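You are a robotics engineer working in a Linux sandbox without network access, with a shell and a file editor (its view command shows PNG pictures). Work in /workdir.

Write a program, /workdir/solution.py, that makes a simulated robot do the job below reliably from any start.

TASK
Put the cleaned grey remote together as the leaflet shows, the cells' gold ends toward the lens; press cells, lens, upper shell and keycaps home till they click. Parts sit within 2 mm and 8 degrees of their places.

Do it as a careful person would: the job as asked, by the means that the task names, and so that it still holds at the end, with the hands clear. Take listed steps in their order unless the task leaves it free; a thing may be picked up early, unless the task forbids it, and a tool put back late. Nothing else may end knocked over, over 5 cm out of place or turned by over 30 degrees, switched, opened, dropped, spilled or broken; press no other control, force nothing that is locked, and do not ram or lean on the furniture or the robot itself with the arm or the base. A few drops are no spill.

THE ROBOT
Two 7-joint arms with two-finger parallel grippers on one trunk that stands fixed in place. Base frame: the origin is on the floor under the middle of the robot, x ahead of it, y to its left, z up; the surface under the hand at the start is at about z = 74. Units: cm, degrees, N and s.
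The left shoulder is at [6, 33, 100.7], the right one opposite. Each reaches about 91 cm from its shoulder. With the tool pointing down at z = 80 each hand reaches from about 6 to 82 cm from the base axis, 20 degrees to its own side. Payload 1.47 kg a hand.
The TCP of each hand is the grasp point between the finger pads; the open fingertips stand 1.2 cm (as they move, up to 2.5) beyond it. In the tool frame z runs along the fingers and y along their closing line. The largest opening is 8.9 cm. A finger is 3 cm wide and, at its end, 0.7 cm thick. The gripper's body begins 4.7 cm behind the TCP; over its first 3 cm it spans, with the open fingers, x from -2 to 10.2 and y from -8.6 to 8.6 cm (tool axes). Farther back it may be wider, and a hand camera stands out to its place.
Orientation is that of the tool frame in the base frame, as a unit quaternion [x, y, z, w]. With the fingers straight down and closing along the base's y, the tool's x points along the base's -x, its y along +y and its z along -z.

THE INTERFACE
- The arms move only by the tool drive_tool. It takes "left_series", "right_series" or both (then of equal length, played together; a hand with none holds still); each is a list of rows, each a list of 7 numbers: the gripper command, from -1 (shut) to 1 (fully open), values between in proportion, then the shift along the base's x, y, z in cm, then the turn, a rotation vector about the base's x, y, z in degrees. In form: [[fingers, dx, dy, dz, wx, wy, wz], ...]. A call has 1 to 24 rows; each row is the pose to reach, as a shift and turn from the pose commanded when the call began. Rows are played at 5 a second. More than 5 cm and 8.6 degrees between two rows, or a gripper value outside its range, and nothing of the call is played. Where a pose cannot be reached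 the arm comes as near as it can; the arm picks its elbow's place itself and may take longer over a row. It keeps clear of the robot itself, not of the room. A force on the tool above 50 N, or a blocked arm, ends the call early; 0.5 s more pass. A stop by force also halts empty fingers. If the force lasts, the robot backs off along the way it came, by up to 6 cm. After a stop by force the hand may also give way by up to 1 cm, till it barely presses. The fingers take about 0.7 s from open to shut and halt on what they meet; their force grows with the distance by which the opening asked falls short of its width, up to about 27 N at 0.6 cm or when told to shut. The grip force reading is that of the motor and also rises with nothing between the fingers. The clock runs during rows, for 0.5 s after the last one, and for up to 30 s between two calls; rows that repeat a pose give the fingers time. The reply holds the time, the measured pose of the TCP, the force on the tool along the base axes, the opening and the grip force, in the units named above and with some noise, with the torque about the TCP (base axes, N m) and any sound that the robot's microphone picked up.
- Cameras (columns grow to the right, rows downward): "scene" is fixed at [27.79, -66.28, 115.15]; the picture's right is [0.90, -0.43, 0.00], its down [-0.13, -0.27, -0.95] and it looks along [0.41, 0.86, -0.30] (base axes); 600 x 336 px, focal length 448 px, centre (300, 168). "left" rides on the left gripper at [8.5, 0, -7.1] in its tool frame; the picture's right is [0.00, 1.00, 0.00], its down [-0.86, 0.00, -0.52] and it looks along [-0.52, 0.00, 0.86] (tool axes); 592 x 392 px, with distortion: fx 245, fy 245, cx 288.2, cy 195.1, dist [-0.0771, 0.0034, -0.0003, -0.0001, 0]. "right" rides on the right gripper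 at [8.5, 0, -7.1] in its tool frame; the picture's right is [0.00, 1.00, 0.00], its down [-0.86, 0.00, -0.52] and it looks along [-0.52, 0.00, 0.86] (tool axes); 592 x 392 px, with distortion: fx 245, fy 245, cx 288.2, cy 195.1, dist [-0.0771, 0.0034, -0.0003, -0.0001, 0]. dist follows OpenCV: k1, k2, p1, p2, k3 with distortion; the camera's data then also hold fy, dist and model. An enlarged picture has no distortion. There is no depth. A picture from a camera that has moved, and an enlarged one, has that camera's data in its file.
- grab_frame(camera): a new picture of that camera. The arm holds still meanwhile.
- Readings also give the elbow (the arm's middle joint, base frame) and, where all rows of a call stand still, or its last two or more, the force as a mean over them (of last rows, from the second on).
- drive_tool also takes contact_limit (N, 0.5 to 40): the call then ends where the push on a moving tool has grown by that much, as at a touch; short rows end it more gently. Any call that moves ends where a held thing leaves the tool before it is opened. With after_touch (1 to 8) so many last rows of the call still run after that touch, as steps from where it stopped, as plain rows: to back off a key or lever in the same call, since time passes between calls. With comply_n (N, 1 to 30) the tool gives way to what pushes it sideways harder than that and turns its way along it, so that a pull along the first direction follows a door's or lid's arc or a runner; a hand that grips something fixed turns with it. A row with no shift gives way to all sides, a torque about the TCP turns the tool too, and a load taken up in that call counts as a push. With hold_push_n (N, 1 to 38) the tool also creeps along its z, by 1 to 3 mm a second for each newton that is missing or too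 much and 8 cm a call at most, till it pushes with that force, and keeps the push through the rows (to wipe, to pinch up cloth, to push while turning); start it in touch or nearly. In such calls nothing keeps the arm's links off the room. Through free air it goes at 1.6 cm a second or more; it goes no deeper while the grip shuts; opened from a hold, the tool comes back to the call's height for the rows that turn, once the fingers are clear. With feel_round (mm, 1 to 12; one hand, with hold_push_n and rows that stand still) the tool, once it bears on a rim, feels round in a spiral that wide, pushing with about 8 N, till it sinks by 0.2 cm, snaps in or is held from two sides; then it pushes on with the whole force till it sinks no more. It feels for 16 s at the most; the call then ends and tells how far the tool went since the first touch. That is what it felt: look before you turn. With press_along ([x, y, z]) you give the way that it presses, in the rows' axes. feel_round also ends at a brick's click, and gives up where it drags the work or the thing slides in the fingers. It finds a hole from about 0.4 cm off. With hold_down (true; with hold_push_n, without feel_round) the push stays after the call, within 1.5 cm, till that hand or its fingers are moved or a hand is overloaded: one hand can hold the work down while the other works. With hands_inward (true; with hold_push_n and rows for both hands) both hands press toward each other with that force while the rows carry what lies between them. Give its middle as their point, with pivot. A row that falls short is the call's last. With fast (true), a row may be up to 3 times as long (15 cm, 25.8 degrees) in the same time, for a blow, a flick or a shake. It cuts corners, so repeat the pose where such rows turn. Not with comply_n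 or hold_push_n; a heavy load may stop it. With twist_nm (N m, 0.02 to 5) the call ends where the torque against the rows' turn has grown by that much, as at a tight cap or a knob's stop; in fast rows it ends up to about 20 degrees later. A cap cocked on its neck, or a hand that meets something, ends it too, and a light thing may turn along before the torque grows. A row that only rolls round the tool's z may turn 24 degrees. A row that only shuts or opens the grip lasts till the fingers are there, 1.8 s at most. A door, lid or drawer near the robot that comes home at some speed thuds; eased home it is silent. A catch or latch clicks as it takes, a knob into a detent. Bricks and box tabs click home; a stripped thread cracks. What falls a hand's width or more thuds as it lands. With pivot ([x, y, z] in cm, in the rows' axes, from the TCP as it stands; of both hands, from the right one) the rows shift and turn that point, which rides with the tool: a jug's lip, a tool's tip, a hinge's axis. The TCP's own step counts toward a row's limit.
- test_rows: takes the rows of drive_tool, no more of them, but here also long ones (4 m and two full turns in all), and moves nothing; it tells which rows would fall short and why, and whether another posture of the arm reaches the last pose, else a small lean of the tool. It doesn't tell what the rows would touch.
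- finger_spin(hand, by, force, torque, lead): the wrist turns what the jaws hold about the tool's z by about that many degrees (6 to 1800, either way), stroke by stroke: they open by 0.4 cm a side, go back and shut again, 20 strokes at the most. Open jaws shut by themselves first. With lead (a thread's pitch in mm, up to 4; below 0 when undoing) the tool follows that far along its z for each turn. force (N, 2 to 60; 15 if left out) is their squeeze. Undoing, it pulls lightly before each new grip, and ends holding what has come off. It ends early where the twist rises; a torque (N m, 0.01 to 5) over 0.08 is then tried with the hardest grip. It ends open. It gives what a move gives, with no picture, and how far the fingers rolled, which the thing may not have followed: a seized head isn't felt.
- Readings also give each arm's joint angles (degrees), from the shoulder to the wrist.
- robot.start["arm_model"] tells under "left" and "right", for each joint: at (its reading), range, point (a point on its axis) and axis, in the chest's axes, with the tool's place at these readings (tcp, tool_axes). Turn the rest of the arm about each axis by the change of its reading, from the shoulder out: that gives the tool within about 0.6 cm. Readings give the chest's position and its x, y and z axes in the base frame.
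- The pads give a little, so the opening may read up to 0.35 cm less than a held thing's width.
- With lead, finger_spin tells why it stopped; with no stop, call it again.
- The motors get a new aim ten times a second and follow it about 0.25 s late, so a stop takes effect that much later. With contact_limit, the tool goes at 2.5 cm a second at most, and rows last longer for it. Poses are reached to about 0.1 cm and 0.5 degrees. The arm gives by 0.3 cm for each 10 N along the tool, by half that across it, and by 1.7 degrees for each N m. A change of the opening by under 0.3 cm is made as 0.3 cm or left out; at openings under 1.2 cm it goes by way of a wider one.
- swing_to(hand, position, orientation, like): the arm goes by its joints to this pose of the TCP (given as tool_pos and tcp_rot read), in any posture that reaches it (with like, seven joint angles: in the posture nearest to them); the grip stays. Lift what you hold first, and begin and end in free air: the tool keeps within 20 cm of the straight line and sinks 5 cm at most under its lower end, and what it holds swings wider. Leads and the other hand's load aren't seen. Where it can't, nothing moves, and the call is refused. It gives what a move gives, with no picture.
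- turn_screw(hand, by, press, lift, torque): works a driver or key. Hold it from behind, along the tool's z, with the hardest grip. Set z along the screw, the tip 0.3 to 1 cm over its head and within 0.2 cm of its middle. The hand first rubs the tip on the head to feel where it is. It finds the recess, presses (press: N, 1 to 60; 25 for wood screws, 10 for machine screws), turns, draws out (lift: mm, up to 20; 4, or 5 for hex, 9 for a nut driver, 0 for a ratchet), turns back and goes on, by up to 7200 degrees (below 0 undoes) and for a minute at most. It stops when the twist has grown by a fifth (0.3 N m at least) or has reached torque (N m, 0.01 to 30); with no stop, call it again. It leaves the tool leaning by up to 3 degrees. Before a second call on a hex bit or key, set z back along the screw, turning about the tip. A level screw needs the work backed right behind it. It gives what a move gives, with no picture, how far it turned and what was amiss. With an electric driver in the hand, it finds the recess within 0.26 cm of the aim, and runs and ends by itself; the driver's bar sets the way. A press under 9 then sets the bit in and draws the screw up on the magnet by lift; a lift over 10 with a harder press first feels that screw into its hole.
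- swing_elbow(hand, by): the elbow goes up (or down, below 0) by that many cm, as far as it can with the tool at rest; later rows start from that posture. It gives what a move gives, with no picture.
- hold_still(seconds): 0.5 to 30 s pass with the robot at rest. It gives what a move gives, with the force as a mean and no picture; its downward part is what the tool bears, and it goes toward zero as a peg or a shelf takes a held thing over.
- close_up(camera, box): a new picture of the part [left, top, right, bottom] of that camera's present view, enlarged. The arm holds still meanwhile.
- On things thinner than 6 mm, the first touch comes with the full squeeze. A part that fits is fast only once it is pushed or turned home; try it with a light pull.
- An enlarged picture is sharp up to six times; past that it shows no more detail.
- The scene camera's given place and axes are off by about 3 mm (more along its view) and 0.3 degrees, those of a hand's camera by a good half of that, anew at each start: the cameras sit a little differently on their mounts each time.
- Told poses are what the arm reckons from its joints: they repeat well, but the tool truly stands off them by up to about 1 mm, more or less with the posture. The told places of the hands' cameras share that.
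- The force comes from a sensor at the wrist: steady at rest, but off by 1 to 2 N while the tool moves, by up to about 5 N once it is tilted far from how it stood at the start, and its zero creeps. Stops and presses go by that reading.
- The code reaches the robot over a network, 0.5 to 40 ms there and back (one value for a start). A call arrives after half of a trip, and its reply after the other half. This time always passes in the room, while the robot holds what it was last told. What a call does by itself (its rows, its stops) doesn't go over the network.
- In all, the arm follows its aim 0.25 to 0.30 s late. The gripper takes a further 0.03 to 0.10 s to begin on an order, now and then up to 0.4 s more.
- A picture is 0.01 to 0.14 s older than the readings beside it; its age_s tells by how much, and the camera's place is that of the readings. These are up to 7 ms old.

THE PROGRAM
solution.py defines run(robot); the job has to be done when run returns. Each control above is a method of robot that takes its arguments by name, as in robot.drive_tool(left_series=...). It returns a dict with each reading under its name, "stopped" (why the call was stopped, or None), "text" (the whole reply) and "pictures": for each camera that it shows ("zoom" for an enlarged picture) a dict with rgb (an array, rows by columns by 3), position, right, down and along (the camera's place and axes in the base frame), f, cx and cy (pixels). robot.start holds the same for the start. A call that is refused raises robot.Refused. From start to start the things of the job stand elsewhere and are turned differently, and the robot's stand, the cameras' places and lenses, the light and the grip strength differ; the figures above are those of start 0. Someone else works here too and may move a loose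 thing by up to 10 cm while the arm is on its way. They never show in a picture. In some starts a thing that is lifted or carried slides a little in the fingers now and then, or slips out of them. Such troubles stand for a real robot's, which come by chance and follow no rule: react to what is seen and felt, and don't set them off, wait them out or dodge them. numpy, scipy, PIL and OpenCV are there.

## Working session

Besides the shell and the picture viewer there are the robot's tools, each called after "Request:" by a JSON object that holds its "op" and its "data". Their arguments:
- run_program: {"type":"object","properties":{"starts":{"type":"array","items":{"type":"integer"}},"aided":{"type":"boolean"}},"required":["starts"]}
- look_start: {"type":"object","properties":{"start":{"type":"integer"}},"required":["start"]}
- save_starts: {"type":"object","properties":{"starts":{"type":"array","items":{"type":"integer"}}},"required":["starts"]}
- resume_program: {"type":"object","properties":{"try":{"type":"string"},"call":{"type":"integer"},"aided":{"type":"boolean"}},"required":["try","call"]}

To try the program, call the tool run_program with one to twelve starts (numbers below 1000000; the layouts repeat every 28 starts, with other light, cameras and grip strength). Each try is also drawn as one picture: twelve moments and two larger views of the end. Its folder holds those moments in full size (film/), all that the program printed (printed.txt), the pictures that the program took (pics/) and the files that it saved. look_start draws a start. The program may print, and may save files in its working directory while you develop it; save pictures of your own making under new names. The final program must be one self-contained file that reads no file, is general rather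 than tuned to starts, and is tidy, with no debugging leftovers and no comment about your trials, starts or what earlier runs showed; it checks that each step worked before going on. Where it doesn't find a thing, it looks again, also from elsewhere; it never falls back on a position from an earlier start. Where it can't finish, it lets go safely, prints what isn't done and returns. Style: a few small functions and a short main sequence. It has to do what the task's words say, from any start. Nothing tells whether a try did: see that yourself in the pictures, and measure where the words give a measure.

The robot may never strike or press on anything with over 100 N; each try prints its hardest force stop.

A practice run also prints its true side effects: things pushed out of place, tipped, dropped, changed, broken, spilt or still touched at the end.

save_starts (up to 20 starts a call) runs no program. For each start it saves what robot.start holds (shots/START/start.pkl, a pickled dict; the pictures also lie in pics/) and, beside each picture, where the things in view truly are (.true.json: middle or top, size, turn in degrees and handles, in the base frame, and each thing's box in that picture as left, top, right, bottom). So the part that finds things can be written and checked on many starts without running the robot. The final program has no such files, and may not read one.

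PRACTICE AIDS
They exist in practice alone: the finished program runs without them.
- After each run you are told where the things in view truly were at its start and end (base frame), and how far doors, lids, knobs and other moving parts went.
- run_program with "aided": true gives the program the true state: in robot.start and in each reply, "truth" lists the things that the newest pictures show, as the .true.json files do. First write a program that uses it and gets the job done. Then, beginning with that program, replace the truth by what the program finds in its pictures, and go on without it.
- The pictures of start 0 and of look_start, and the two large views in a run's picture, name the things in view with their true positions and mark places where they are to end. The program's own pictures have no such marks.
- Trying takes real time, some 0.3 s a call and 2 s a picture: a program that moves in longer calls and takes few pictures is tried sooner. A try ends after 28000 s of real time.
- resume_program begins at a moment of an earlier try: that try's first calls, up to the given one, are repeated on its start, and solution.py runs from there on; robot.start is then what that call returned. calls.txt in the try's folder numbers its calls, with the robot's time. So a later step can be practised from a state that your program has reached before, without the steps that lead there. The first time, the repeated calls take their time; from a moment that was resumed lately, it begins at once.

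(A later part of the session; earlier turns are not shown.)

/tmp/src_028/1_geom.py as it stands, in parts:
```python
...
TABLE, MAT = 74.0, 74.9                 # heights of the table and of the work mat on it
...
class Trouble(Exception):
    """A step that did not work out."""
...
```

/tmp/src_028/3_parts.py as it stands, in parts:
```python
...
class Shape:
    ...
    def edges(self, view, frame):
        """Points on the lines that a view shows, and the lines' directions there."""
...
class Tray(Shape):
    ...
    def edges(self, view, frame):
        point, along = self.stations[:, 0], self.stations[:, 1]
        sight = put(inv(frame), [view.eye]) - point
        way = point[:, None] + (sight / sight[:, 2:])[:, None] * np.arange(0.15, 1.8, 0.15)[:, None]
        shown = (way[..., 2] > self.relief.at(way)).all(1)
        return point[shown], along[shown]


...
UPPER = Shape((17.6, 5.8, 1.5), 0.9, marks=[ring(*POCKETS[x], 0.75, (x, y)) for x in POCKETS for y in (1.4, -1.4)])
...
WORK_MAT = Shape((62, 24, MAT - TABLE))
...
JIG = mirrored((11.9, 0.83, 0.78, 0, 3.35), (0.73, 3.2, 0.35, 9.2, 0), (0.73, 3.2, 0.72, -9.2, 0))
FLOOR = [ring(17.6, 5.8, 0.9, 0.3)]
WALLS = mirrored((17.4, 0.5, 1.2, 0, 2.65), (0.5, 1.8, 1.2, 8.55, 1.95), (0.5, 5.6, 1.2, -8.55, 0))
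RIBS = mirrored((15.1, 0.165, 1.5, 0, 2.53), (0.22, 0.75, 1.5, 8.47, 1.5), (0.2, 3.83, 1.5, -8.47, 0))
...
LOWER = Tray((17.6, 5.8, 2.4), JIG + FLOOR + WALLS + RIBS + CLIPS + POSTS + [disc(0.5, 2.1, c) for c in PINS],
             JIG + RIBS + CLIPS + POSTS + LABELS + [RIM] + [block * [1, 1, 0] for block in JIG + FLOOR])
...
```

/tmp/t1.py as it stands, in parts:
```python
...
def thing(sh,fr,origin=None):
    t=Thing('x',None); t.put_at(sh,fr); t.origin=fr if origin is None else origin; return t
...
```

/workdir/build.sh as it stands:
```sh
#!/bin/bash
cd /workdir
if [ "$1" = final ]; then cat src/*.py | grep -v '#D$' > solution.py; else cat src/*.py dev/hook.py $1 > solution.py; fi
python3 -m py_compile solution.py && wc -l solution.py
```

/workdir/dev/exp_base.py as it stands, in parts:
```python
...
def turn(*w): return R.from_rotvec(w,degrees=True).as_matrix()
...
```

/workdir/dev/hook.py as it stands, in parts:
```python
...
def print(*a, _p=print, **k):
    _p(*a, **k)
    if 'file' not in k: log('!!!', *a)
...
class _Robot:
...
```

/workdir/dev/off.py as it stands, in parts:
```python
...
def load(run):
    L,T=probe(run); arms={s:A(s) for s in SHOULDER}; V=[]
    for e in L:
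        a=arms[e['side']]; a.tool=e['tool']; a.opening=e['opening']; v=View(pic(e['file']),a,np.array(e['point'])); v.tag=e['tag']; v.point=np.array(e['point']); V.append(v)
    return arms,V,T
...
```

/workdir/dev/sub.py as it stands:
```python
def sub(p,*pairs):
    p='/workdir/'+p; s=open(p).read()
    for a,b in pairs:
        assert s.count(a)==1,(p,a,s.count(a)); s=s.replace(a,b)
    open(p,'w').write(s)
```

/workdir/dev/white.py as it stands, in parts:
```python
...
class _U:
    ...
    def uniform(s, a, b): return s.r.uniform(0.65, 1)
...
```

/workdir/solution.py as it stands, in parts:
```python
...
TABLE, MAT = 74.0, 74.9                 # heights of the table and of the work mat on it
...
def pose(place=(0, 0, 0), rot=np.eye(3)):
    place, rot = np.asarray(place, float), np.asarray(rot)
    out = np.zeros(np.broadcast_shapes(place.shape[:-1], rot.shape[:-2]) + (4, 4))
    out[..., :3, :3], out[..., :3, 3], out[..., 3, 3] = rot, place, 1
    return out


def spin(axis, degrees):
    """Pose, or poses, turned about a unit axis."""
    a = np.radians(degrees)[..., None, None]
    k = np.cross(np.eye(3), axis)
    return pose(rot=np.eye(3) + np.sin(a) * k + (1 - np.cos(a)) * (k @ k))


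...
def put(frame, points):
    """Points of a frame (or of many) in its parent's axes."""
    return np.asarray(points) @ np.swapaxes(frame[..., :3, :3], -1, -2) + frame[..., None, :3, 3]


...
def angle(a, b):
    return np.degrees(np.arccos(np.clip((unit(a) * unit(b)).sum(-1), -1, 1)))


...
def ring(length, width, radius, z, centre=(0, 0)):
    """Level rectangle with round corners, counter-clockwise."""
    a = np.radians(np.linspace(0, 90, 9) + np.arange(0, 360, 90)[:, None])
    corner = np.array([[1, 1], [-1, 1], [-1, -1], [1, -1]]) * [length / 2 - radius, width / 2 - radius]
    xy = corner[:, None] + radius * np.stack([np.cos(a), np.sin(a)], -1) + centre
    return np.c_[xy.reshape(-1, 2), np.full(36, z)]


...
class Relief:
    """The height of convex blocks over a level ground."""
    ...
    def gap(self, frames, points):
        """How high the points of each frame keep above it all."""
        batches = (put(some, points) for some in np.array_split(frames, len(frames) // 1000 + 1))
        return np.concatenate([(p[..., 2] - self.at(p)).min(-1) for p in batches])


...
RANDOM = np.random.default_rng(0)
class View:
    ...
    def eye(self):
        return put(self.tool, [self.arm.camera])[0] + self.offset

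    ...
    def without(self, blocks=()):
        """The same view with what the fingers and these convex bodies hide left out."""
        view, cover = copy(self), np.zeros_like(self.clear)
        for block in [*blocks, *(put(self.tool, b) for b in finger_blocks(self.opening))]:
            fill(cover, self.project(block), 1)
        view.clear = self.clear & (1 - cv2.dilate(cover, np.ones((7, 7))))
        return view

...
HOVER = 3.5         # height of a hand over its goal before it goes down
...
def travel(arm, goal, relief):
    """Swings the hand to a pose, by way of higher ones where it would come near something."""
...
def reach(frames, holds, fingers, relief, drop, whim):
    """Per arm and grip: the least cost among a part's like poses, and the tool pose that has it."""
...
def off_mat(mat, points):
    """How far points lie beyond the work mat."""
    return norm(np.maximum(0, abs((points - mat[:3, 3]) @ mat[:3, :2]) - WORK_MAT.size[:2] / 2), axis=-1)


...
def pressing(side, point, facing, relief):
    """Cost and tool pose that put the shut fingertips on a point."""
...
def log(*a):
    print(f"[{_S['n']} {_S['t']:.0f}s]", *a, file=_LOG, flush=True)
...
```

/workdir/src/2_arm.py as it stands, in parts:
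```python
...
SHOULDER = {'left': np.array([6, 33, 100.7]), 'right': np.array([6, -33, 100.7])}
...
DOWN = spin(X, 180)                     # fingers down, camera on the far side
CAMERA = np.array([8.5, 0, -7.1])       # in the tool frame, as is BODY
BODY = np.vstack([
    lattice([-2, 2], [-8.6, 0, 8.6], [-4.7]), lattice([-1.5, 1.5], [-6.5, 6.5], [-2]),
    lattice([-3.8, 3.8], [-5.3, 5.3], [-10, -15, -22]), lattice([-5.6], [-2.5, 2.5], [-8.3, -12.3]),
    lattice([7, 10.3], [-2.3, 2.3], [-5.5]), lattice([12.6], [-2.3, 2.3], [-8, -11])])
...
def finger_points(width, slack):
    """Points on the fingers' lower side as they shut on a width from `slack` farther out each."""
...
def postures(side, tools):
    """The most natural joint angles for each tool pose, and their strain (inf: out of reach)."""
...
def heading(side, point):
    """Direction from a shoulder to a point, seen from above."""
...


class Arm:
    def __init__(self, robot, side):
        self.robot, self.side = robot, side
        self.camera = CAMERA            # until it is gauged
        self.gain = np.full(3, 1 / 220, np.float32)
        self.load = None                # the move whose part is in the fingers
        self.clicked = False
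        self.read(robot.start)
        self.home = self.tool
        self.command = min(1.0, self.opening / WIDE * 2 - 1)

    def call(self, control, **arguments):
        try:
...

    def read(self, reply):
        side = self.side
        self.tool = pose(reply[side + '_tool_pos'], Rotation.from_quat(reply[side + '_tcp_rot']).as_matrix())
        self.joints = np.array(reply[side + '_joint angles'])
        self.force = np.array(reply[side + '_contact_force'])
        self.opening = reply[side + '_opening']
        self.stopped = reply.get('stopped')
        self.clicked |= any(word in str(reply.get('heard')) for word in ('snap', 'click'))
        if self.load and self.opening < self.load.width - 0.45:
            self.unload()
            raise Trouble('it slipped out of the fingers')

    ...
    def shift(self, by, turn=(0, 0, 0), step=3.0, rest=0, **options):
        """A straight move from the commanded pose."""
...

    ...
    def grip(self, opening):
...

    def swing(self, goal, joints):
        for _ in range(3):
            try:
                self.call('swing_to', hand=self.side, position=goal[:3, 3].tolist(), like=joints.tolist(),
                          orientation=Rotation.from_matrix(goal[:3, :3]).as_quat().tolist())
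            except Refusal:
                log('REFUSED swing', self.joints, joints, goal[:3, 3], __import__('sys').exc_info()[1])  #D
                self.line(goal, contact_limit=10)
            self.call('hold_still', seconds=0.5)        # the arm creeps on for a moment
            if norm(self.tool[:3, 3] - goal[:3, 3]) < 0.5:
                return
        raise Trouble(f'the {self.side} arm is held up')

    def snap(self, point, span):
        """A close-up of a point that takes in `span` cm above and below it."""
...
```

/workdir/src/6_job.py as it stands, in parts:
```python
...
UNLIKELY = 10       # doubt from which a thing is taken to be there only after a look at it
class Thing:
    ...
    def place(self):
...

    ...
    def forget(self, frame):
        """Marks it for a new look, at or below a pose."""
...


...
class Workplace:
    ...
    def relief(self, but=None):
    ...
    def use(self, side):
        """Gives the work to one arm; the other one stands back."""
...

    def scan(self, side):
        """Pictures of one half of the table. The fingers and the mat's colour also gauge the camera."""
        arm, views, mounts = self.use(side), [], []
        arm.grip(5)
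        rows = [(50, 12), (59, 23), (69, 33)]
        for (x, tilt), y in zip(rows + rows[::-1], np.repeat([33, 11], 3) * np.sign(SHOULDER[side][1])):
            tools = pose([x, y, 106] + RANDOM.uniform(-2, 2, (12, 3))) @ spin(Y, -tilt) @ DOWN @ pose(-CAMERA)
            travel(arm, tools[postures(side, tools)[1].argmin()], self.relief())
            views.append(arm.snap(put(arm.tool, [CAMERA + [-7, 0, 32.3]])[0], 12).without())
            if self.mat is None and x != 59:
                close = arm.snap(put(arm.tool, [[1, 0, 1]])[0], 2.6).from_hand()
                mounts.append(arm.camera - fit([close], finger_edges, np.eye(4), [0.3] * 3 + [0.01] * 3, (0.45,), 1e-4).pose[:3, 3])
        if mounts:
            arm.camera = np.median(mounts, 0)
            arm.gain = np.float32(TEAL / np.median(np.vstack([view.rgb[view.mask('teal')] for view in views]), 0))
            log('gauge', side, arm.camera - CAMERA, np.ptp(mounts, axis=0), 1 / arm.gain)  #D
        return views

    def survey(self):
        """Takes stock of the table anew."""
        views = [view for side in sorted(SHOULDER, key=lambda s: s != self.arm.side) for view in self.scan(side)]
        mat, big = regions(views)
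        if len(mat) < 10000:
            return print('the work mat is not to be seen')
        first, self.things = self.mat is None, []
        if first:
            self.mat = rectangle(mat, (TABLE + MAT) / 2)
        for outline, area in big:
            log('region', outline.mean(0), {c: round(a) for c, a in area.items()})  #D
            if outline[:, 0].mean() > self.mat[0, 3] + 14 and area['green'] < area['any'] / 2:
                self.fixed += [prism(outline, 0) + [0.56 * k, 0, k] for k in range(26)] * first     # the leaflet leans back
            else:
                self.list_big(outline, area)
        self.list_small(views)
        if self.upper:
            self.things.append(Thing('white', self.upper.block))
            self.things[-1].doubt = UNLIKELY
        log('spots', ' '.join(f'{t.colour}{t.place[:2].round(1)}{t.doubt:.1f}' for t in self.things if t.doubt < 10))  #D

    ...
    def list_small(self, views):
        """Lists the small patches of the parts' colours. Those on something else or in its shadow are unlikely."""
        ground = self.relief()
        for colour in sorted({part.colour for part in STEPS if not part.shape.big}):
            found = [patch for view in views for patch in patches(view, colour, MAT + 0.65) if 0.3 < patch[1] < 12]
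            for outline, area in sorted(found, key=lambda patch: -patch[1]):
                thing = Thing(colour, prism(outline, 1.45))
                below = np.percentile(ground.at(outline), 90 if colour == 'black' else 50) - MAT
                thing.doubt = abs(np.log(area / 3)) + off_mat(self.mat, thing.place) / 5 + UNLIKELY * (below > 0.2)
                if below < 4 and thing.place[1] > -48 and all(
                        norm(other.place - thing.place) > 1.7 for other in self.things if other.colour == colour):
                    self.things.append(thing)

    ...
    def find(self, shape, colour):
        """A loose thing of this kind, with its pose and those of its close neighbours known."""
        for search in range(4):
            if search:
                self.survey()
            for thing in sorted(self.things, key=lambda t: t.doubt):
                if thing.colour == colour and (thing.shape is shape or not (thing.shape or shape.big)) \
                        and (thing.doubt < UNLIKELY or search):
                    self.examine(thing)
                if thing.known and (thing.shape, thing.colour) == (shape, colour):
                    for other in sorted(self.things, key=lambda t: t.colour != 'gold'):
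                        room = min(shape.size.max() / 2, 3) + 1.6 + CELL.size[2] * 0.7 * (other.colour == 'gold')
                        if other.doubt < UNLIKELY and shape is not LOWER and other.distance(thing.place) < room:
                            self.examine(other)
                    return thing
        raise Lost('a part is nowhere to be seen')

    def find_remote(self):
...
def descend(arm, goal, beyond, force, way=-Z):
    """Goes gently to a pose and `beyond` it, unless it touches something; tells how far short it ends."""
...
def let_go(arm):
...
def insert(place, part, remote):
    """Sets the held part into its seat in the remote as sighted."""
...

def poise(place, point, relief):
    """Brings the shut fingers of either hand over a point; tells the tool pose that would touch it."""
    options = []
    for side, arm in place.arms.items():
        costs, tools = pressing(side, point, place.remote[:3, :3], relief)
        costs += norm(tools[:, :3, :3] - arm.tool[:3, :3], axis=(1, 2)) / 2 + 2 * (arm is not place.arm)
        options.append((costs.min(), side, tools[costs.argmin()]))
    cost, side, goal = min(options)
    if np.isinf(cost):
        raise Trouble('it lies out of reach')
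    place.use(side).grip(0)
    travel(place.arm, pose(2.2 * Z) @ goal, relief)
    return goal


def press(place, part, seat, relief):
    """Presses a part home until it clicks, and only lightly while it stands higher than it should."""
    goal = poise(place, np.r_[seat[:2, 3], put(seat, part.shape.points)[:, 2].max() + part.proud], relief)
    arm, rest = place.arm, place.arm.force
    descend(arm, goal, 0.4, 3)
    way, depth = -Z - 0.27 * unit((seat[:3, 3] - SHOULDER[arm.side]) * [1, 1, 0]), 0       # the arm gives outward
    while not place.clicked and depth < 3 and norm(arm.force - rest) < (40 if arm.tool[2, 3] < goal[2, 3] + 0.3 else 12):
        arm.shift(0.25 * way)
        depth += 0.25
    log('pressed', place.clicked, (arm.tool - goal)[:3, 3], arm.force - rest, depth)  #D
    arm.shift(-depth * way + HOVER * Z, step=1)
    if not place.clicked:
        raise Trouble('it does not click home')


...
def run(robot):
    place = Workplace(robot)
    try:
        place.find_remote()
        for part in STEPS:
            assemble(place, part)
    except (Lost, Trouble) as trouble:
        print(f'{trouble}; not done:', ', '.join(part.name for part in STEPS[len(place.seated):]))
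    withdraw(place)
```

View /tmp/a.png

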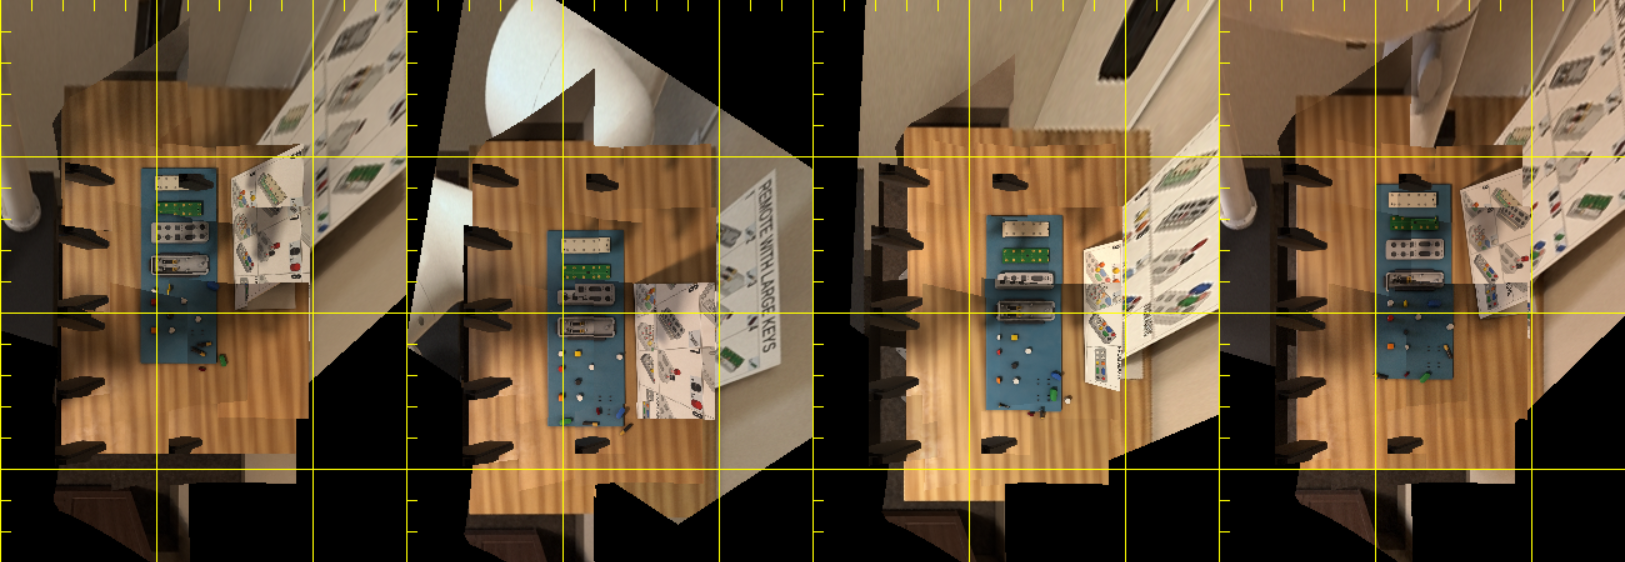

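```bash
cd /workdir && cp -r src /tmp/src_030 && python3 - <<'E'
exec(open('dev/sub.py').read())
sub('src/2_arm.py',
("""        self.load = None                # the move whose part is in the fingers
""","""        self.droop = 0                  # how far the hand stands below its readings, per cm of reach
        self.load = None                # the move whose part is in the fingers
"""),
("""    def read(self, reply):
        side = self.side
        self.tool = pose(reply[side + '_tool_pos'], Rotation.from_quat(reply[side + '_tcp_rot']).as_matrix())
""","""    def reach(self, point):
        return norm((point - SHOULDER[self.side])[:2])

    def read(self, reply):
        side = self.side
        told = np.array(reply[side + '_tool_pos'])
        self.tool = pose(told - self.droop * self.reach(told) * Z, Rotation.from_quat(reply[side + '_tcp_rot']).as_matrix())
"""),
("""    def swing(self, goal, joints):
        for _ in range(3):
            try:
                self.call('swing_to', hand=self.side, position=goal[:3, 3].tolist(), like=joints.tolist(),
""","""    def swing(self, goal, joints):
        told = goal[:3, 3] + self.droop * self.reach(goal[:3, 3]) * Z
        for _ in range(3):
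            try:
                self.call('swing_to', hand=self.side, position=told.tolist(), like=joints.tolist(),
"""))
sub('src/6_job.py',
("""    def scan(self, side):
        \"\"\"Pictures of one half of the table. The fingers and the mat's colour also gauge the camera.\"\"\"
        arm, views, mounts = self.use(side), [], []
        arm.grip(5)
        rows = [(50, 12), (59, 23), (69, 33)]
        for (x, tilt), y in zip(rows + rows[::-1], np.repeat([33, 11], 3) * np.sign(SHOULDER[side][1])):
            tools = pose([x, y, 106] + RANDOM.uniform(-2, 2, (12, 3))) @ spin(Y, -tilt) @ DOWN @ pose(-CAMERA)
            travel(arm, tools[postures(side, tools)[1].argmin()], self.relief())
            views.append(arm.snap(put(arm.tool, [CAMERA + [-7, 0, 32.3]])[0], 12).without())
""","""    def scan(self, side, wide):
        \"\"\"Pictures of one half of the table, if `wide` out to its edges.

        The first time, the fingers and the mat's colour also gauge the camera.
        \"\"\"
        arm, views, mounts = self.use(side), [], []
        arm.grip(5)
        rows, outward = [(45, -7)] * wide + [(50, 12), (59, 23), (69, 33)], np.sign(SHOULDER[side]) * Y
        for (x, tilt), y in zip(rows + rows[::-1], np.repeat([33, 11], len(rows))):
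            eyes = [x, 0, 106] + y * outward + RANDOM.uniform(-2, 2, (12, 3))
            tools = pose(eyes) @ spin(Y, -tilt) @ DOWN @ pose(-CAMERA)
            travel(arm, tools[postures(side, tools)[1].argmin()], self.relief())
            aim = put(arm.tool, [CAMERA + [-7, 0, 32.3]])[0]
            views.append(arm.snap(aim, 12).without())
            if wide and y > 20:
                views.append(arm.snap(aim + 18 * outward, 10).without())
"""),
("""    def survey(self):
        \"\"\"Takes stock of the table anew.\"\"\"
        views = [view for side in sorted(SHOULDER, key=lambda s: s != self.arm.side) for view in self.scan(side)]
""","""    def survey(self, wide=False):
        \"\"\"Takes stock of the table anew.\"\"\"
        views = [view for side in sorted(SHOULDER, key=lambda s: s != self.arm.side) for view in self.scan(side, wide)]
"""),
("""                thing.doubt = abs(np.log(area / 3)) + off_mat(self.mat, thing.place) / 5 + UNLIKELY * (below > 0.2)
                if below < 4 and thing.place[1] > -48 and all(
""","""                astray = off_mat(self.mat, thing.place)
                thing.doubt = abs(np.log(area / 3)) + astray / 5 + UNLIKELY * (below > 0.2)
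                if below < 4 and astray < 25 and all(
"""),
("""            if search:
                self.survey()
""","""            if search:
                self.survey(wide=search > 1)
"""),
("""def poise(place, point, relief):
    \"\"\"Brings the shut fingers of either hand over a point; tells the tool pose that would touch it.\"\"\"
    options = []
    for side, arm in place.arms.items():
        costs, tools = pressing(side, point, place.remote[:3, :3], relief)
        costs += norm(tools[:, :3, :3] - arm.tool[:3, :3], axis=(1, 2)) / 2 + 2 * (arm is not place.arm)
        options.append((costs.min(), side, tools[costs.argmin()]))
""","""def poise(place, point, relief, arms=None):
    \"\"\"Brings the shut fingers of one of the arms over a point; tells the tool pose that would touch it.\"\"\"
    options = []
    for arm in arms or place.arms.values():
        costs, tools = pressing(arm.side, point, place.remote[:3, :3], relief)
        costs += norm(tools[:, :3, :3] - arm.tool[:3, :3], axis=(1, 2)) / 2 + 2 * (arm is not place.arm)
        options.append((costs.min(), arm.side, tools[costs.argmin()]))
"""),
("""def press(place, part, seat, relief):""","""def gauge_droop(place, arm):
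    \"\"\"Touches the floor of the empty lower shell, to learn how high the hand truly stands.\"\"\"
    floor = put(place.remote, [BARE_FLOOR])[0]
    goal = poise(place, floor, place.relief(), [arm])
    short = descend(arm, goal, 0.5, 2)
    log('droop', arm.side, round(short, 3), bool(arm.stopped), f'tilt {angle(goal[:3, 2], -Z):.0f}')  #D
    if arm.stopped and short < 0.6:
        arm.droop = short / arm.reach(floor)
    arm.shift(HOVER * Z, step=1)


def press(place, part, seat, relief):"""),
("""        place.find_remote()
""","""        place.find_remote()
        for arm in place.arms.values():
            gauge_droop(place, arm)
"""))
sub('src/3_parts.py',
("""FLOOR = [ring(17.6, 5.8, 0.9, 0.3)]
""","""FLOOR, BARE_FLOOR = [ring(17.6, 5.8, 0.9, 0.3)], (3.7, 0, 0.3)
"""))
E
grep -n "def reach\|reach(" src/*.py | head -20
./build.sh && python3 - <<'E'
import sys; sys.path.insert(0,'/workdir'); import os; os.chdir('/tmp')
from solution import *
for x0 in (57,62,67):
  for y0 in (-5,5,15):
    R=pose([x0,y0,MAT]); rel=Relief([put(R,b) for b in LOWER.blocks]+[put(pose([x0,y0+9.8,75.65]),UPPER.points),put(pose([x0,y0,74.45])@spin(Z,90),WORK_MAT.points)])
    out=f'{x0} {y0}'
    for s in SHOULDER:
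        c,t=pressing(s,put(R,[BARE_FLOOR])[0],np.eye(3),rel); g=t[c.argmin()]
        low=put(g,finger_points(0,0))[:,2].min()-MAT-0.3
        out+=f' | {s} cost {c.min():.1f} tilt {angle(g[:3,2],-Z):.0f} yaw {np.degrees(np.arctan2(g[1,0],g[0,0])):.0f} gap {rel.gap(g[None],finger_points(0,0.3))[0]:.2f} low {low:.3f}'
    sys.stdout.write(out+'\n')
E
```

```text
src/2_arm.py:120:    def reach(self, point):
src/2_arm.py:126:        self.tool = pose(told - self.droop * self.reach(told) * Z, Rotation.from_quat(reply[side + '_tcp_rot']).as_matrix())
src/2_arm.py:169:        told = goal[:3, 3] + self.droop * self.reach(goal[:3, 3]) * Z
src/5_plan.py:75:def reach(frames, holds, fingers, relief, drop, whim):
src/5_plan.py:125:        cost, tools = reach(origin @ spin(Z, [0, 180]), holds, fingers, relief, 0.4, 0)[side]
src/5_plan.py:161:        take = reach(frame @ shape.turns, holds, finger_points(width, slack), relief, 0.02 if shape.thin else -0.03, whim)
src/5_plan.py:162:        give = reach(pose(part.proud * Z) @ seat @ shape.turns, holds, finger_points(width, 0), relief, part.drop + 1e-3, whim)
src/6_job.py:401:        arm.droop = short / arm.reach(floor)
1538 solution.py
57 -5 | left cost 2.1 tilt 0 yaw 0 gap 0.00 low -0.000 | right cost 2.1 tilt 0 yaw 0 gap 0.00 low -0.000
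57 5 | left cost 2.1 tilt 0 yaw 0 gap 0.00 low -0.000 | right cost 2.1 tilt 0 yaw 0 gap 0.00 low -0.000
57 15 | left cost 2.1 tilt 0 yaw 0 gap 0.00 low -0.000 | right cost 4.8 tilt 30 yaw 0 gap 0.00 low 0.005
62 -5 | left cost 2.8 tilt 0 yaw 0 gap 0.00 low -0.000 | right cost 2.1 tilt 0 yaw 0 gap 0.00 low -0.000
62 5 | left cost 2.1 tilt 0 yaw 0 gap 0.00 low -0.000 | right cost 2.8 tilt 0 yaw 0 gap 0.00 low -0.000
62 15 | left cost 2.1 tilt 0 yaw 0 gap 0.00 low -0.000 | right cost 4.7 tilt 30 yaw 0 gap 0.00 low 0.005
67 -5 | left cost 4.7 tilt 30 yaw 0 gap 0.00 low 0.005 | right cost 2.6 tilt 0 yaw 0 gap 0.00 low -0.000
67 5 | left cost 2.6 tilt 0 yaw 0 gap 0.00 low -0.000 | right cost 4.7 tilt 30 yaw 0 gap 0.00 low 0.005
67 15 | left cost 2.1 tilt 0 yaw 0 gap 0.00 low -0.000 | right cost 5.8 tilt 30 yaw 45 gap 0.00 low 0.005
```

```bash
cd /workdir && python3 - <<'E'
exec(open('dev/sub.py').read())
sub('src/2_arm.py',
("""    def reach(self, point):
        return norm((point - SHOULDER[self.side])[:2])
""","""    def stretch(self, point):
        \"\"\"How far a point lies from the shoulder, seen from above.\"\"\"
        return norm((point - SHOULDER[self.side])[:2])
"""),
("""        told = np.array(reply[side + '_tool_pos'])
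        self.tool = pose(told - self.droop * self.reach(told) * Z, Rotation.from_quat(reply[side + '_tcp_rot']).as_matrix())
""","""        told, turn = np.array(reply[side + '_tool_pos']), Rotation.from_quat(reply[side + '_tcp_rot'])
        self.tool = pose(told - self.droop * self.stretch(told) * Z, turn.as_matrix())
"""),
("self.droop * self.reach(goal[:3, 3])","self.droop * self.stretch(goal[:3, 3])"),
("per cm of reach","per cm of stretch"))
sub('src/6_job.py',
("""    floor = put(place.remote, [BARE_FLOOR])[0]
    goal = poise(place, floor, place.relief(), [arm])
    short = descend(arm, goal, 0.5, 2)
    log('droop', arm.side, round(short, 3), bool(arm.stopped), f'tilt {angle(goal[:3, 2], -Z):.0f}')  #D
    if arm.stopped and short < 0.6:
        arm.droop = short / arm.reach(floor)
    arm.shift(HOVER * Z, step=1)
""","""    floor = put(place.remote, [BARE_FLOOR])[0]
    try:
        short = descend(arm, poise(place, floor, place.relief(), [arm]), 0.5, 2)
        log('droop', arm.side, round(short, 3), bool(arm.stopped), f'tilt {angle(arm.tool[:3, 2], -Z):.0f}')  #D
        if arm.stopped and short < 0.6:
            arm.droop = short / arm.stretch(floor)
        arm.shift(HOVER * Z, step=1)
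    except Trouble as trouble:
        print(f'the {arm.side} hand is not gauged: {trouble}')
"""))
E
cat dev/inject.py
```

```text
# ---- fault injection (development only)
_R = np.random.default_rng()
_DONE = set()
P_BIG, P_SMALL = 1.0, 0.15
_insert, _travel = insert, travel
_F = dict(leg=None)
def insert(place, part, remote):
    key = len(place.seated); _F['leg'] = None
    if key not in _DONE:
        _DONE.add(key)
        if _R.random() < (P_BIG if part.shape.big else P_SMALL):
            _F.update(leg=_R.choice([0, 1, 1, 2]) if part.shape.thin else 0, part=part, place=place)
    try: return _insert(place, part, remote)
    finally: _F['leg'] = None
def travel(arm, goal, relief):
    if _F['leg'] is not None and arm.load:
        _F['leg'] -= 1
        if _F['leg'] < 0:
            _F['leg'] = None; part = _F['part']
            f = _R.uniform(0, 1) ** (1 if part.shape.big else 0.4)
            mid = tool_at(arm.side, (arm.joints + f * (postures(arm.side, goal[None])[0][0] - arm.joints))[None])[0]
            mid[2, 3] = max(mid[2, 3], min(arm.tool[2, 3], goal[2, 3]))
            _travel(arm, mid, relief)
            log('!!! INJECT', part.name, f'{f:.2f}', (arm.held[:3, 3] - _F['place'].remote[:3, 3]), f'yaw {angle(arm.held[:3, 0], X):.0f}')
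            c = float(np.clip((arm.load.width + 0.5) / WIDE * 2 - 1, -1, 1))
            arm.robot.drive_tool(**{arm.side + '_series': [[c, 0, 0, 0, 0, 0, 0]] * 3})
            arm.shift([0, 0, 0], rest=3)
    return _travel(arm, goal, relief)
```

```bash
cd /workdir && cat > dev/far.py <<'E'

# ---- far-away parts and false heights (development only)
_R = np.random.default_rng()
_PICK = set(_R.choice([0, 1, 2, 6, 7, 8, 9, 10, 11, 12, 13, 14, 15], 3, replace=False).tolist())
_K = {s: _R.uniform(-0.006, 0.006) for s in SHOULDER}
log('!!! K', _K, _PICK)
_insert = insert
def insert(place, part, remote):
    key = len(place.seated)
    if key not in _PICK: return _insert(place, part, remote)
    _PICK.discard(key)
    arm = place.arm; thing = arm.load.thing; c = place.remote[:3, 3]; relief = place.relief()
    for _ in range(500):
        d = _R.uniform([-33, -55, 0], [15, 55, 0])
        if not (d[0] < -22 or abs(d[1]) > 44) : continue
        spot = c + d
        if not 26 < arm.stretch(spot) < 68: continue
        held = inv(arm.load.grip); base = arm.load.pick
        goal = pose(spot) @ spin(Z, heading(arm.side, spot) - heading(arm.side, base[:3, 3])) @ pose(rot=base[:3, :3])
        goal[2, 3] += TABLE + 0.05 - min(put(goal @ held, part.shape.points)[:, 2].min(), put(goal, finger_points(arm.opening, 0))[:, 2].min())
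        if np.isfinite(postures(arm.side, np.array([goal, pose(HOVER * Z) @ goal]))[1]).all() and relief.gap(goal[None], BODY)[0] > 1: break
    old = thing.pose
    log('!!! FAR', part.name, spot, d)
    travel(arm, pose(HOVER * Z) @ goal, relief); descend(arm, goal, 0.4, 2); let_go(arm)
    thing.forget(old)
    raise Trouble('injected')
_ga = _Robot.__getattr__
def _g(s, name):
    f = _ga(s, name)
    def call(**k):
        if name == 'swing_to':
            p = np.array(k['position']); k['position'] = (p - _K[k['hand']] * norm((p - SHOULDER[k['hand']])[:2]) * Z).tolist()
        r = dict(f(**k))
        for side in SHOULDER:
            if side + '_tool_pos' in r:
                p = np.array(r[side + '_tool_pos']); r[side + '_tool_pos'] = p + _K[side] * norm((p - SHOULDER[side])[:2]) * Z
        return r
    return call
_Robot.__getattr__ = _g
E
./build.sh && cat lg.py | head -30
```

```text
1541 solution.py
import sys,glob,re
for run in sorted(sum([glob.glob('/workdir/runs/'+a+'*') for a in sys.argv[1:]],[])):
    L=open(run+'/dev.log').read().split('\n'); print('==',run.split('/')[-1]); prev=''; tries=0
    for l in L:
        b=re.sub(r' \d+s\]',']',l); b=re.sub(r'\s+',' ',b).replace('[ ','['); show=False
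        if '!!!' in l or 'REFUSED' in l or 'STOP' in l or 'absent' in l or 'direct False' in l or 'thud' in l: show=True
        if 'SLID' in l: b=prev; show=True
        m=re.search(r'truth .* err \[(.*)\] tilt (\S+) (\d+)',l)
        if m:
            e=max(abs(float(x)) for x in m[1].split()); n=re.search(r' n (\d)',prev)
            if e>0.2 or ('cell' not in l and abs(float(m[2])-float(m[3]))>4) or (n and int(n[1])>3): show=True; b=re.sub(r'small \w+ \[.*?\]','',prev)+b[b.index(']')+1:].replace(' keycap','')
        if re.search(r'\] short',l):
            tries+=1; sh.append(l.split()[3])
        if 'PLAN' in l: tries=0; sh=[]; name=' '.join(l.split()[3:5])
        if ('] HOME' in l) and tries>1: show=True; b=b[:b.index(']')+1]+f' {name} shorts '+' '.join(sh)
        if 'spots' in l and len(sys.argv)>1 and int(l[1:l.index(' ')])>60: show=True; b=b[:b.index(']')+1]+' survey'
        if show: print(b[:170])
        prev=re.sub(r'\s+',' ',re.sub(r' \d+s\]',']',l)).replace('[ ','[')
```

Request:
{"op": "run_program", "data": {"starts": [1009,1011,2000,2001], "aided": true}}

```text
start 1009: the program ran to its end; ended at 966 s after 777 calls; force stops 0; side effects: none; picture: runs/033_start1009/film.png
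truly, at the start (base frame, cm): green circuit board middle [57.0, 13.0, 75.7], turned -90.0 degrees; cream key mat middle [57.0, 21.0, 75.7], turned -90.0 degrees; black and gold cell middle [59.1, -35.0, 75.4], turned -95.0 degrees; black and gold cell middle [69.7, -37.0, 74.5], turned 132.0 degrees; dark red lens middle [61.4, -31.3, 75.6], turned -76.0 degrees; upper remote shell middle [57.0, 4.8, 75.6], turned -90.0 degrees; round red keycap middle [49.0, -17.5, 75.5], turned -90.0 degrees; round black keycap middle [54.0, -21.5, 75.5], turned -90.0 degrees; long blue keycap middle [68.1, -31.9, 75.5], turned -36.0 degrees; long green keycap middle [50.4, -34.5, 75.5], turned -77.0 degrees; square orange keycap middle [49.0, -26.0, 75.5], turned -90.0 degrees; square yellow keycap middle [54.0, -13.0, 75.5], turned -90.0 degrees; round white keycap middle [49.0, -13.0, 75.5], turned -90.0 degrees; round white keycap middle [58.2, -17.0, 75.5], turned -90.0 degrees; round white keycap middle [54.5, -26.0, 75.5], turned -90.0 degrees; round white keycap middle [67.3, -13.7, 75.5], turned 152.0 degrees
truly, at the end (base frame, cm): green circuit board middle [57.0, -5.0, 76.5], turned -90.0 degrees; cream key mat middle [57.0, -5.0, 76.7], turned -90.0 degrees; black and gold cell middle [54.0, -3.9, 75.7], turned -90.0 degrees; black and gold cell middle [54.0, -6.1, 75.7], turned -90.0 degrees; dark red lens middle [65.4, -5.0, 75.6], turned -91.0 degrees; upper remote shell middle [57.0, -5.0, 76.9], turned -90.0 degrees; round red keycap middle [63.9, -3.6, 77.9], turned -96.0 degrees; round black keycap middle [63.9, -6.4, 77.9], turned -77.0 degrees; long blue keycap middle [60.2, -3.6, 77.9], turned -90.0 degrees; long green keycap middle [60.2, -6.4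, 77.9], turned -90.0 degrees; square orange keycap middle [56.1, -3.6, 77.9], turned -91.0 degrees; square yellow keycap middle [56.1, -6.4, 77.9], turned -90.0 degrees; round white keycap middle [50.5, -6.4, 77.9], turned -92.0 degrees; round white keycap middle [53.3, -3.6, 77.9], turned -84.0 degrees; round white keycap middle [53.3, -6.4, 77.9], turned -86.0 degrees; round white keycap middle [50.5, -3.6, 77.9], turned 126.0 degrees
seated 16 calls 777 robot s 966 real s 1325

start 1011: the program ran to its end; ended at 1086 s after 831 calls; force stops 0; side effects: none; picture: runs/033_start1011/film.png
truly, at the start (base frame, cm): green circuit board middle [57.0, 33.0, 75.7], turned -90.0 degrees; cream key mat middle [57.0, 41.0, 75.7], turned -90.0 degrees; black and gold cell middle [65.0, -10.1, 75.4], turned -83.0 degrees; black and gold cell middle [63.4, -12.4, 75.4], turned -118.0 degrees; dark red lens middle [64.4, -17.9, 74.4], turned 170.0 degrees; upper remote shell middle [57.0, 24.8, 75.6], turned -90.0 degrees; round red keycap middle [49.0, 2.5, 75.5], turned -90.0 degrees; round black keycap middle [54.0, -1.5, 75.5], turned -90.0 degrees; long blue keycap middle [67.7, 7.6, 75.5], turned 65.0 degrees; long green keycap middle [70.8, -15.1, 74.7], turned 61.0 degrees; square orange keycap middle [49.0, -6.0, 75.5], turned -90.0 degrees; square yellow keycap middle [54.0, 7.0, 75.5], turned -90.0 degrees; round white keycap middle [49.0, 7.0, 75.5], turned -90.0 degrees; round white keycap middle [58.2, 3.0, 75.5], turned -90.0 degrees; round white keycap middle [54.5, -6.0, 75.5], turned -90.0 degrees; round white keycap middle [63.2, -2.5, 75.5], turned 79.0 degrees
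truly, at the end (base frame, cm): green circuit board middle [57.0, 15.1, 76.5], turned -90.0 degrees; cream key mat middle [57.0, 15.0, 76.7], turned -90.0 degrees; black and gold cell middle [54.0, 13.9, 75.7], turned -91.0 degrees; dark red lens middle [65.4, 15.0, 75.6], turned -90.0 degrees; upper remote shell middle [57.0, 15.0, 76.9], turned -90.0 degrees; round red keycap middle [63.9, 16.4, 77.9], turned -67.0 degrees; round black keycap middle [63.9, 13.6, 77.9], turned -73.0 degrees; long blue keycap middle [60.2, 16.4, 77.9], turned 90.0 degrees; long green keycap middle [60.2, 13.6, 77.9], turned 90.0 degrees; square orange keycap middle [56.1, 16.4, 77.9], turned -90.0 degrees; square yellow keycap middle [56.1, 13.6, 77.9], turned -90.0 degrees; round white keycap middle [50.5, 13.6, 77.9], turned -80.0 degrees; round white keycap middle [53.3, 16.4, 77.9], turned -82.0 degrees; round white keycap middle [53.3, 13.6, 77.9], turned -73.0 degrees; round white keycap middle [50.5, 16.4, 77.9], turned 101.0 degrees; lower remote shell middle [57.0, 15.0, 75.9], turned -90.0 degrees
seated 16 calls 831 robot s 1086 real s 1395

start 2000: the program ran to its end; ended at 1112 s after 937 calls; force stops 0; side effects: none; picture: runs/033_start2000/film.png
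truly, at the start (base frame, cm): green circuit board middle [62.0, 33.0, 75.7], turned -90.0 degrees; cream key mat middle [62.0, 41.0, 75.7], turned -90.0 degrees; black and gold cell middle [71.3, -9.2, 75.4], turned 92.0 degrees; black and gold cell middle [53.3, -15.4, 75.4], turned 5.0 degrees; dark red lens middle [56.4, -15.1, 75.3], turned 105.0 degrees; upper remote shell middle [62.0, 24.8, 75.6], turned -90.0 degrees; round red keycap middle [54.0, 2.5, 75.5], turned -90.0 degrees; round black keycap middle [59.0, -1.5, 75.5], turned -90.0 degrees; long blue keycap middle [66.9, 3.6, 75.5], turned -167.0 degrees; long green keycap middle [70.8, 3.6, 75.5], turned -153.0 degrees; square orange keycap middle [54.0, -6.0, 75.5], turned -90.0 degrees; square yellow keycap middle [59.0, 7.0, 75.5], turned -90.0 degrees; round white keycap middle [54.0, 7.0, 75.5], turned -90.0 degrees; round white keycap middle [63.2, 3.0, 75.5], turned -90.0 degrees; round white keycap middle [59.5, -6.0, 75.5], turned -90.0 degrees; round white keycap middle [72.6, -2.0, 75.5], turned 118.0 degrees
truly, at the end (base frame, cm): green circuit board middle [62.0, 15.0, 76.5], turned -90.0 degrees; cream key mat middle [61.9, 15.0, 76.7], turned -90.0 degrees; black and gold cell middle [59.0, 13.9, 75.7], turned -90.0 degrees; dark red lens middle [70.4, 15.0, 75.6], turned 89.0 degrees; upper remote shell middle [62.0, 15.0, 76.9], turned -90.0 degrees; round red keycap middle [68.9, 16.4, 77.9], turned -70.0 degrees; round black keycap middle [68.9, 13.6, 77.9], turned -77.0 degrees; long blue keycap middle [65.2, 16.4, 77.9], turned -90.0 degrees; long green keycap middle [65.2, 13.6, 77.9], turned -90.0 degrees; square orange keycap middle [61.1, 16.4, 77.9], turned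 -90.0 degrees; square yellow keycap middle [61.1, 13.6, 77.9], turned -90.0 degrees; round white keycap middle [55.5, 16.4, 77.9], turned -83.0 degrees; round white keycap middle [58.3, 16.4, 77.9], turned -73.0 degrees; round white keycap middle [58.3, 13.6, 77.9], turned -68.0 degrees; round white keycap middle [55.5, 13.6, 77.9], turned 110.0 degrees
circuit board: the fingers missed it
circuit board: the fingers met something on their way down
circuit board: the fingers met something on their way down
circuit board: the fingers met something on their way down
seated 16 calls 937 robot s 1112 real s 1419

start 2001: the program ran to its end; ended at 1041 s after 834 calls; force stops 0; side effects: none; picture: runs/033_start2001/film.png
truly, at the start (base frame, cm): green circuit board middle [67.0, 13.0, 75.7], turned -90.0 degrees; cream key mat middle [67.0, 21.0, 75.7], turned -90.0 degrees; black and gold cell middle [75.7, -23.9, 75.4], turned -128.0 degrees; black and gold cell middle [78.9, -28.4, 75.4], turned -90.0 degrees; dark red lens middle [63.5, -36.5, 75.0], turned 98.0 degrees; upper remote shell middle [67.0, 4.8, 75.6], turned -90.0 degrees; round red keycap middle [59.0, -17.5, 75.5], turned -90.0 degrees; round black keycap middle [64.0, -21.5, 75.5], turned -90.0 degrees; long blue keycap middle [77.6, -16.4, 75.5], turned -95.0 degrees; long green keycap middle [74.9, -34.5, 75.5], turned -5.0 degrees; square orange keycap middle [59.0, -26.0, 75.5], turned -90.0 degrees; square yellow keycap middle [64.0, -13.0, 75.5], turned -90.0 degrees; round white keycap middle [59.0, -13.0, 75.5], turned -90.0 degrees; round white keycap middle [68.2, -17.0, 75.5], turned -90.0 degrees; round white keycap middle [64.5, -26.0, 75.5], turned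 -90.0 degrees; round white keycap middle [53.8, -33.1, 74.8], turned 87.0 degrees
truly, at the end (base frame, cm): green circuit board middle [67.0, -5.0, 76.5], turned -90.0 degrees; cream key mat middle [67.0, -5.1, 76.7], turned -90.0 degrees; black and gold cell middle [64.0, -3.9, 75.7], turned -90.0 degrees; dark red lens middle [75.4, -5.0, 75.6], turned -90.0 degrees; upper remote shell middle [67.0, -5.0, 76.9], turned -90.0 degrees; round red keycap middle [73.9, -3.6, 77.9], turned -97.0 degrees; round black keycap middle [73.9, -6.4, 77.9], turned -85.0 degrees; long blue keycap middle [70.2, -3.6, 77.9], turned -90.0 degrees; long green keycap middle [70.2, -6.4, 77.9], turned 89.0 degrees; square orange keycap middle [66.1, -3.6, 77.9], turned -90.0 degrees; square yellow keycap middle [66.1, -6.4, 77.9], turned -90.0 degrees; round white keycap middle [60.5, -3.6, 77.9], turned -98.0 degrees; round white keycap middle [63.3, -6.4, 77.9], turned -97.0 degrees; round white keycap middle [63.3, -3.6, 77.9], turned -85.0 degrees; round white keycap middle [60.5, -6.4, 77.9], turned -113.0 degrees; lower remote shell middle [67.0, -5.0, 75.9], turned -90.0 degrees
white keycap: no clear way for the right arm
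seated 16 calls 834 robot s 1041 real s 1425
```

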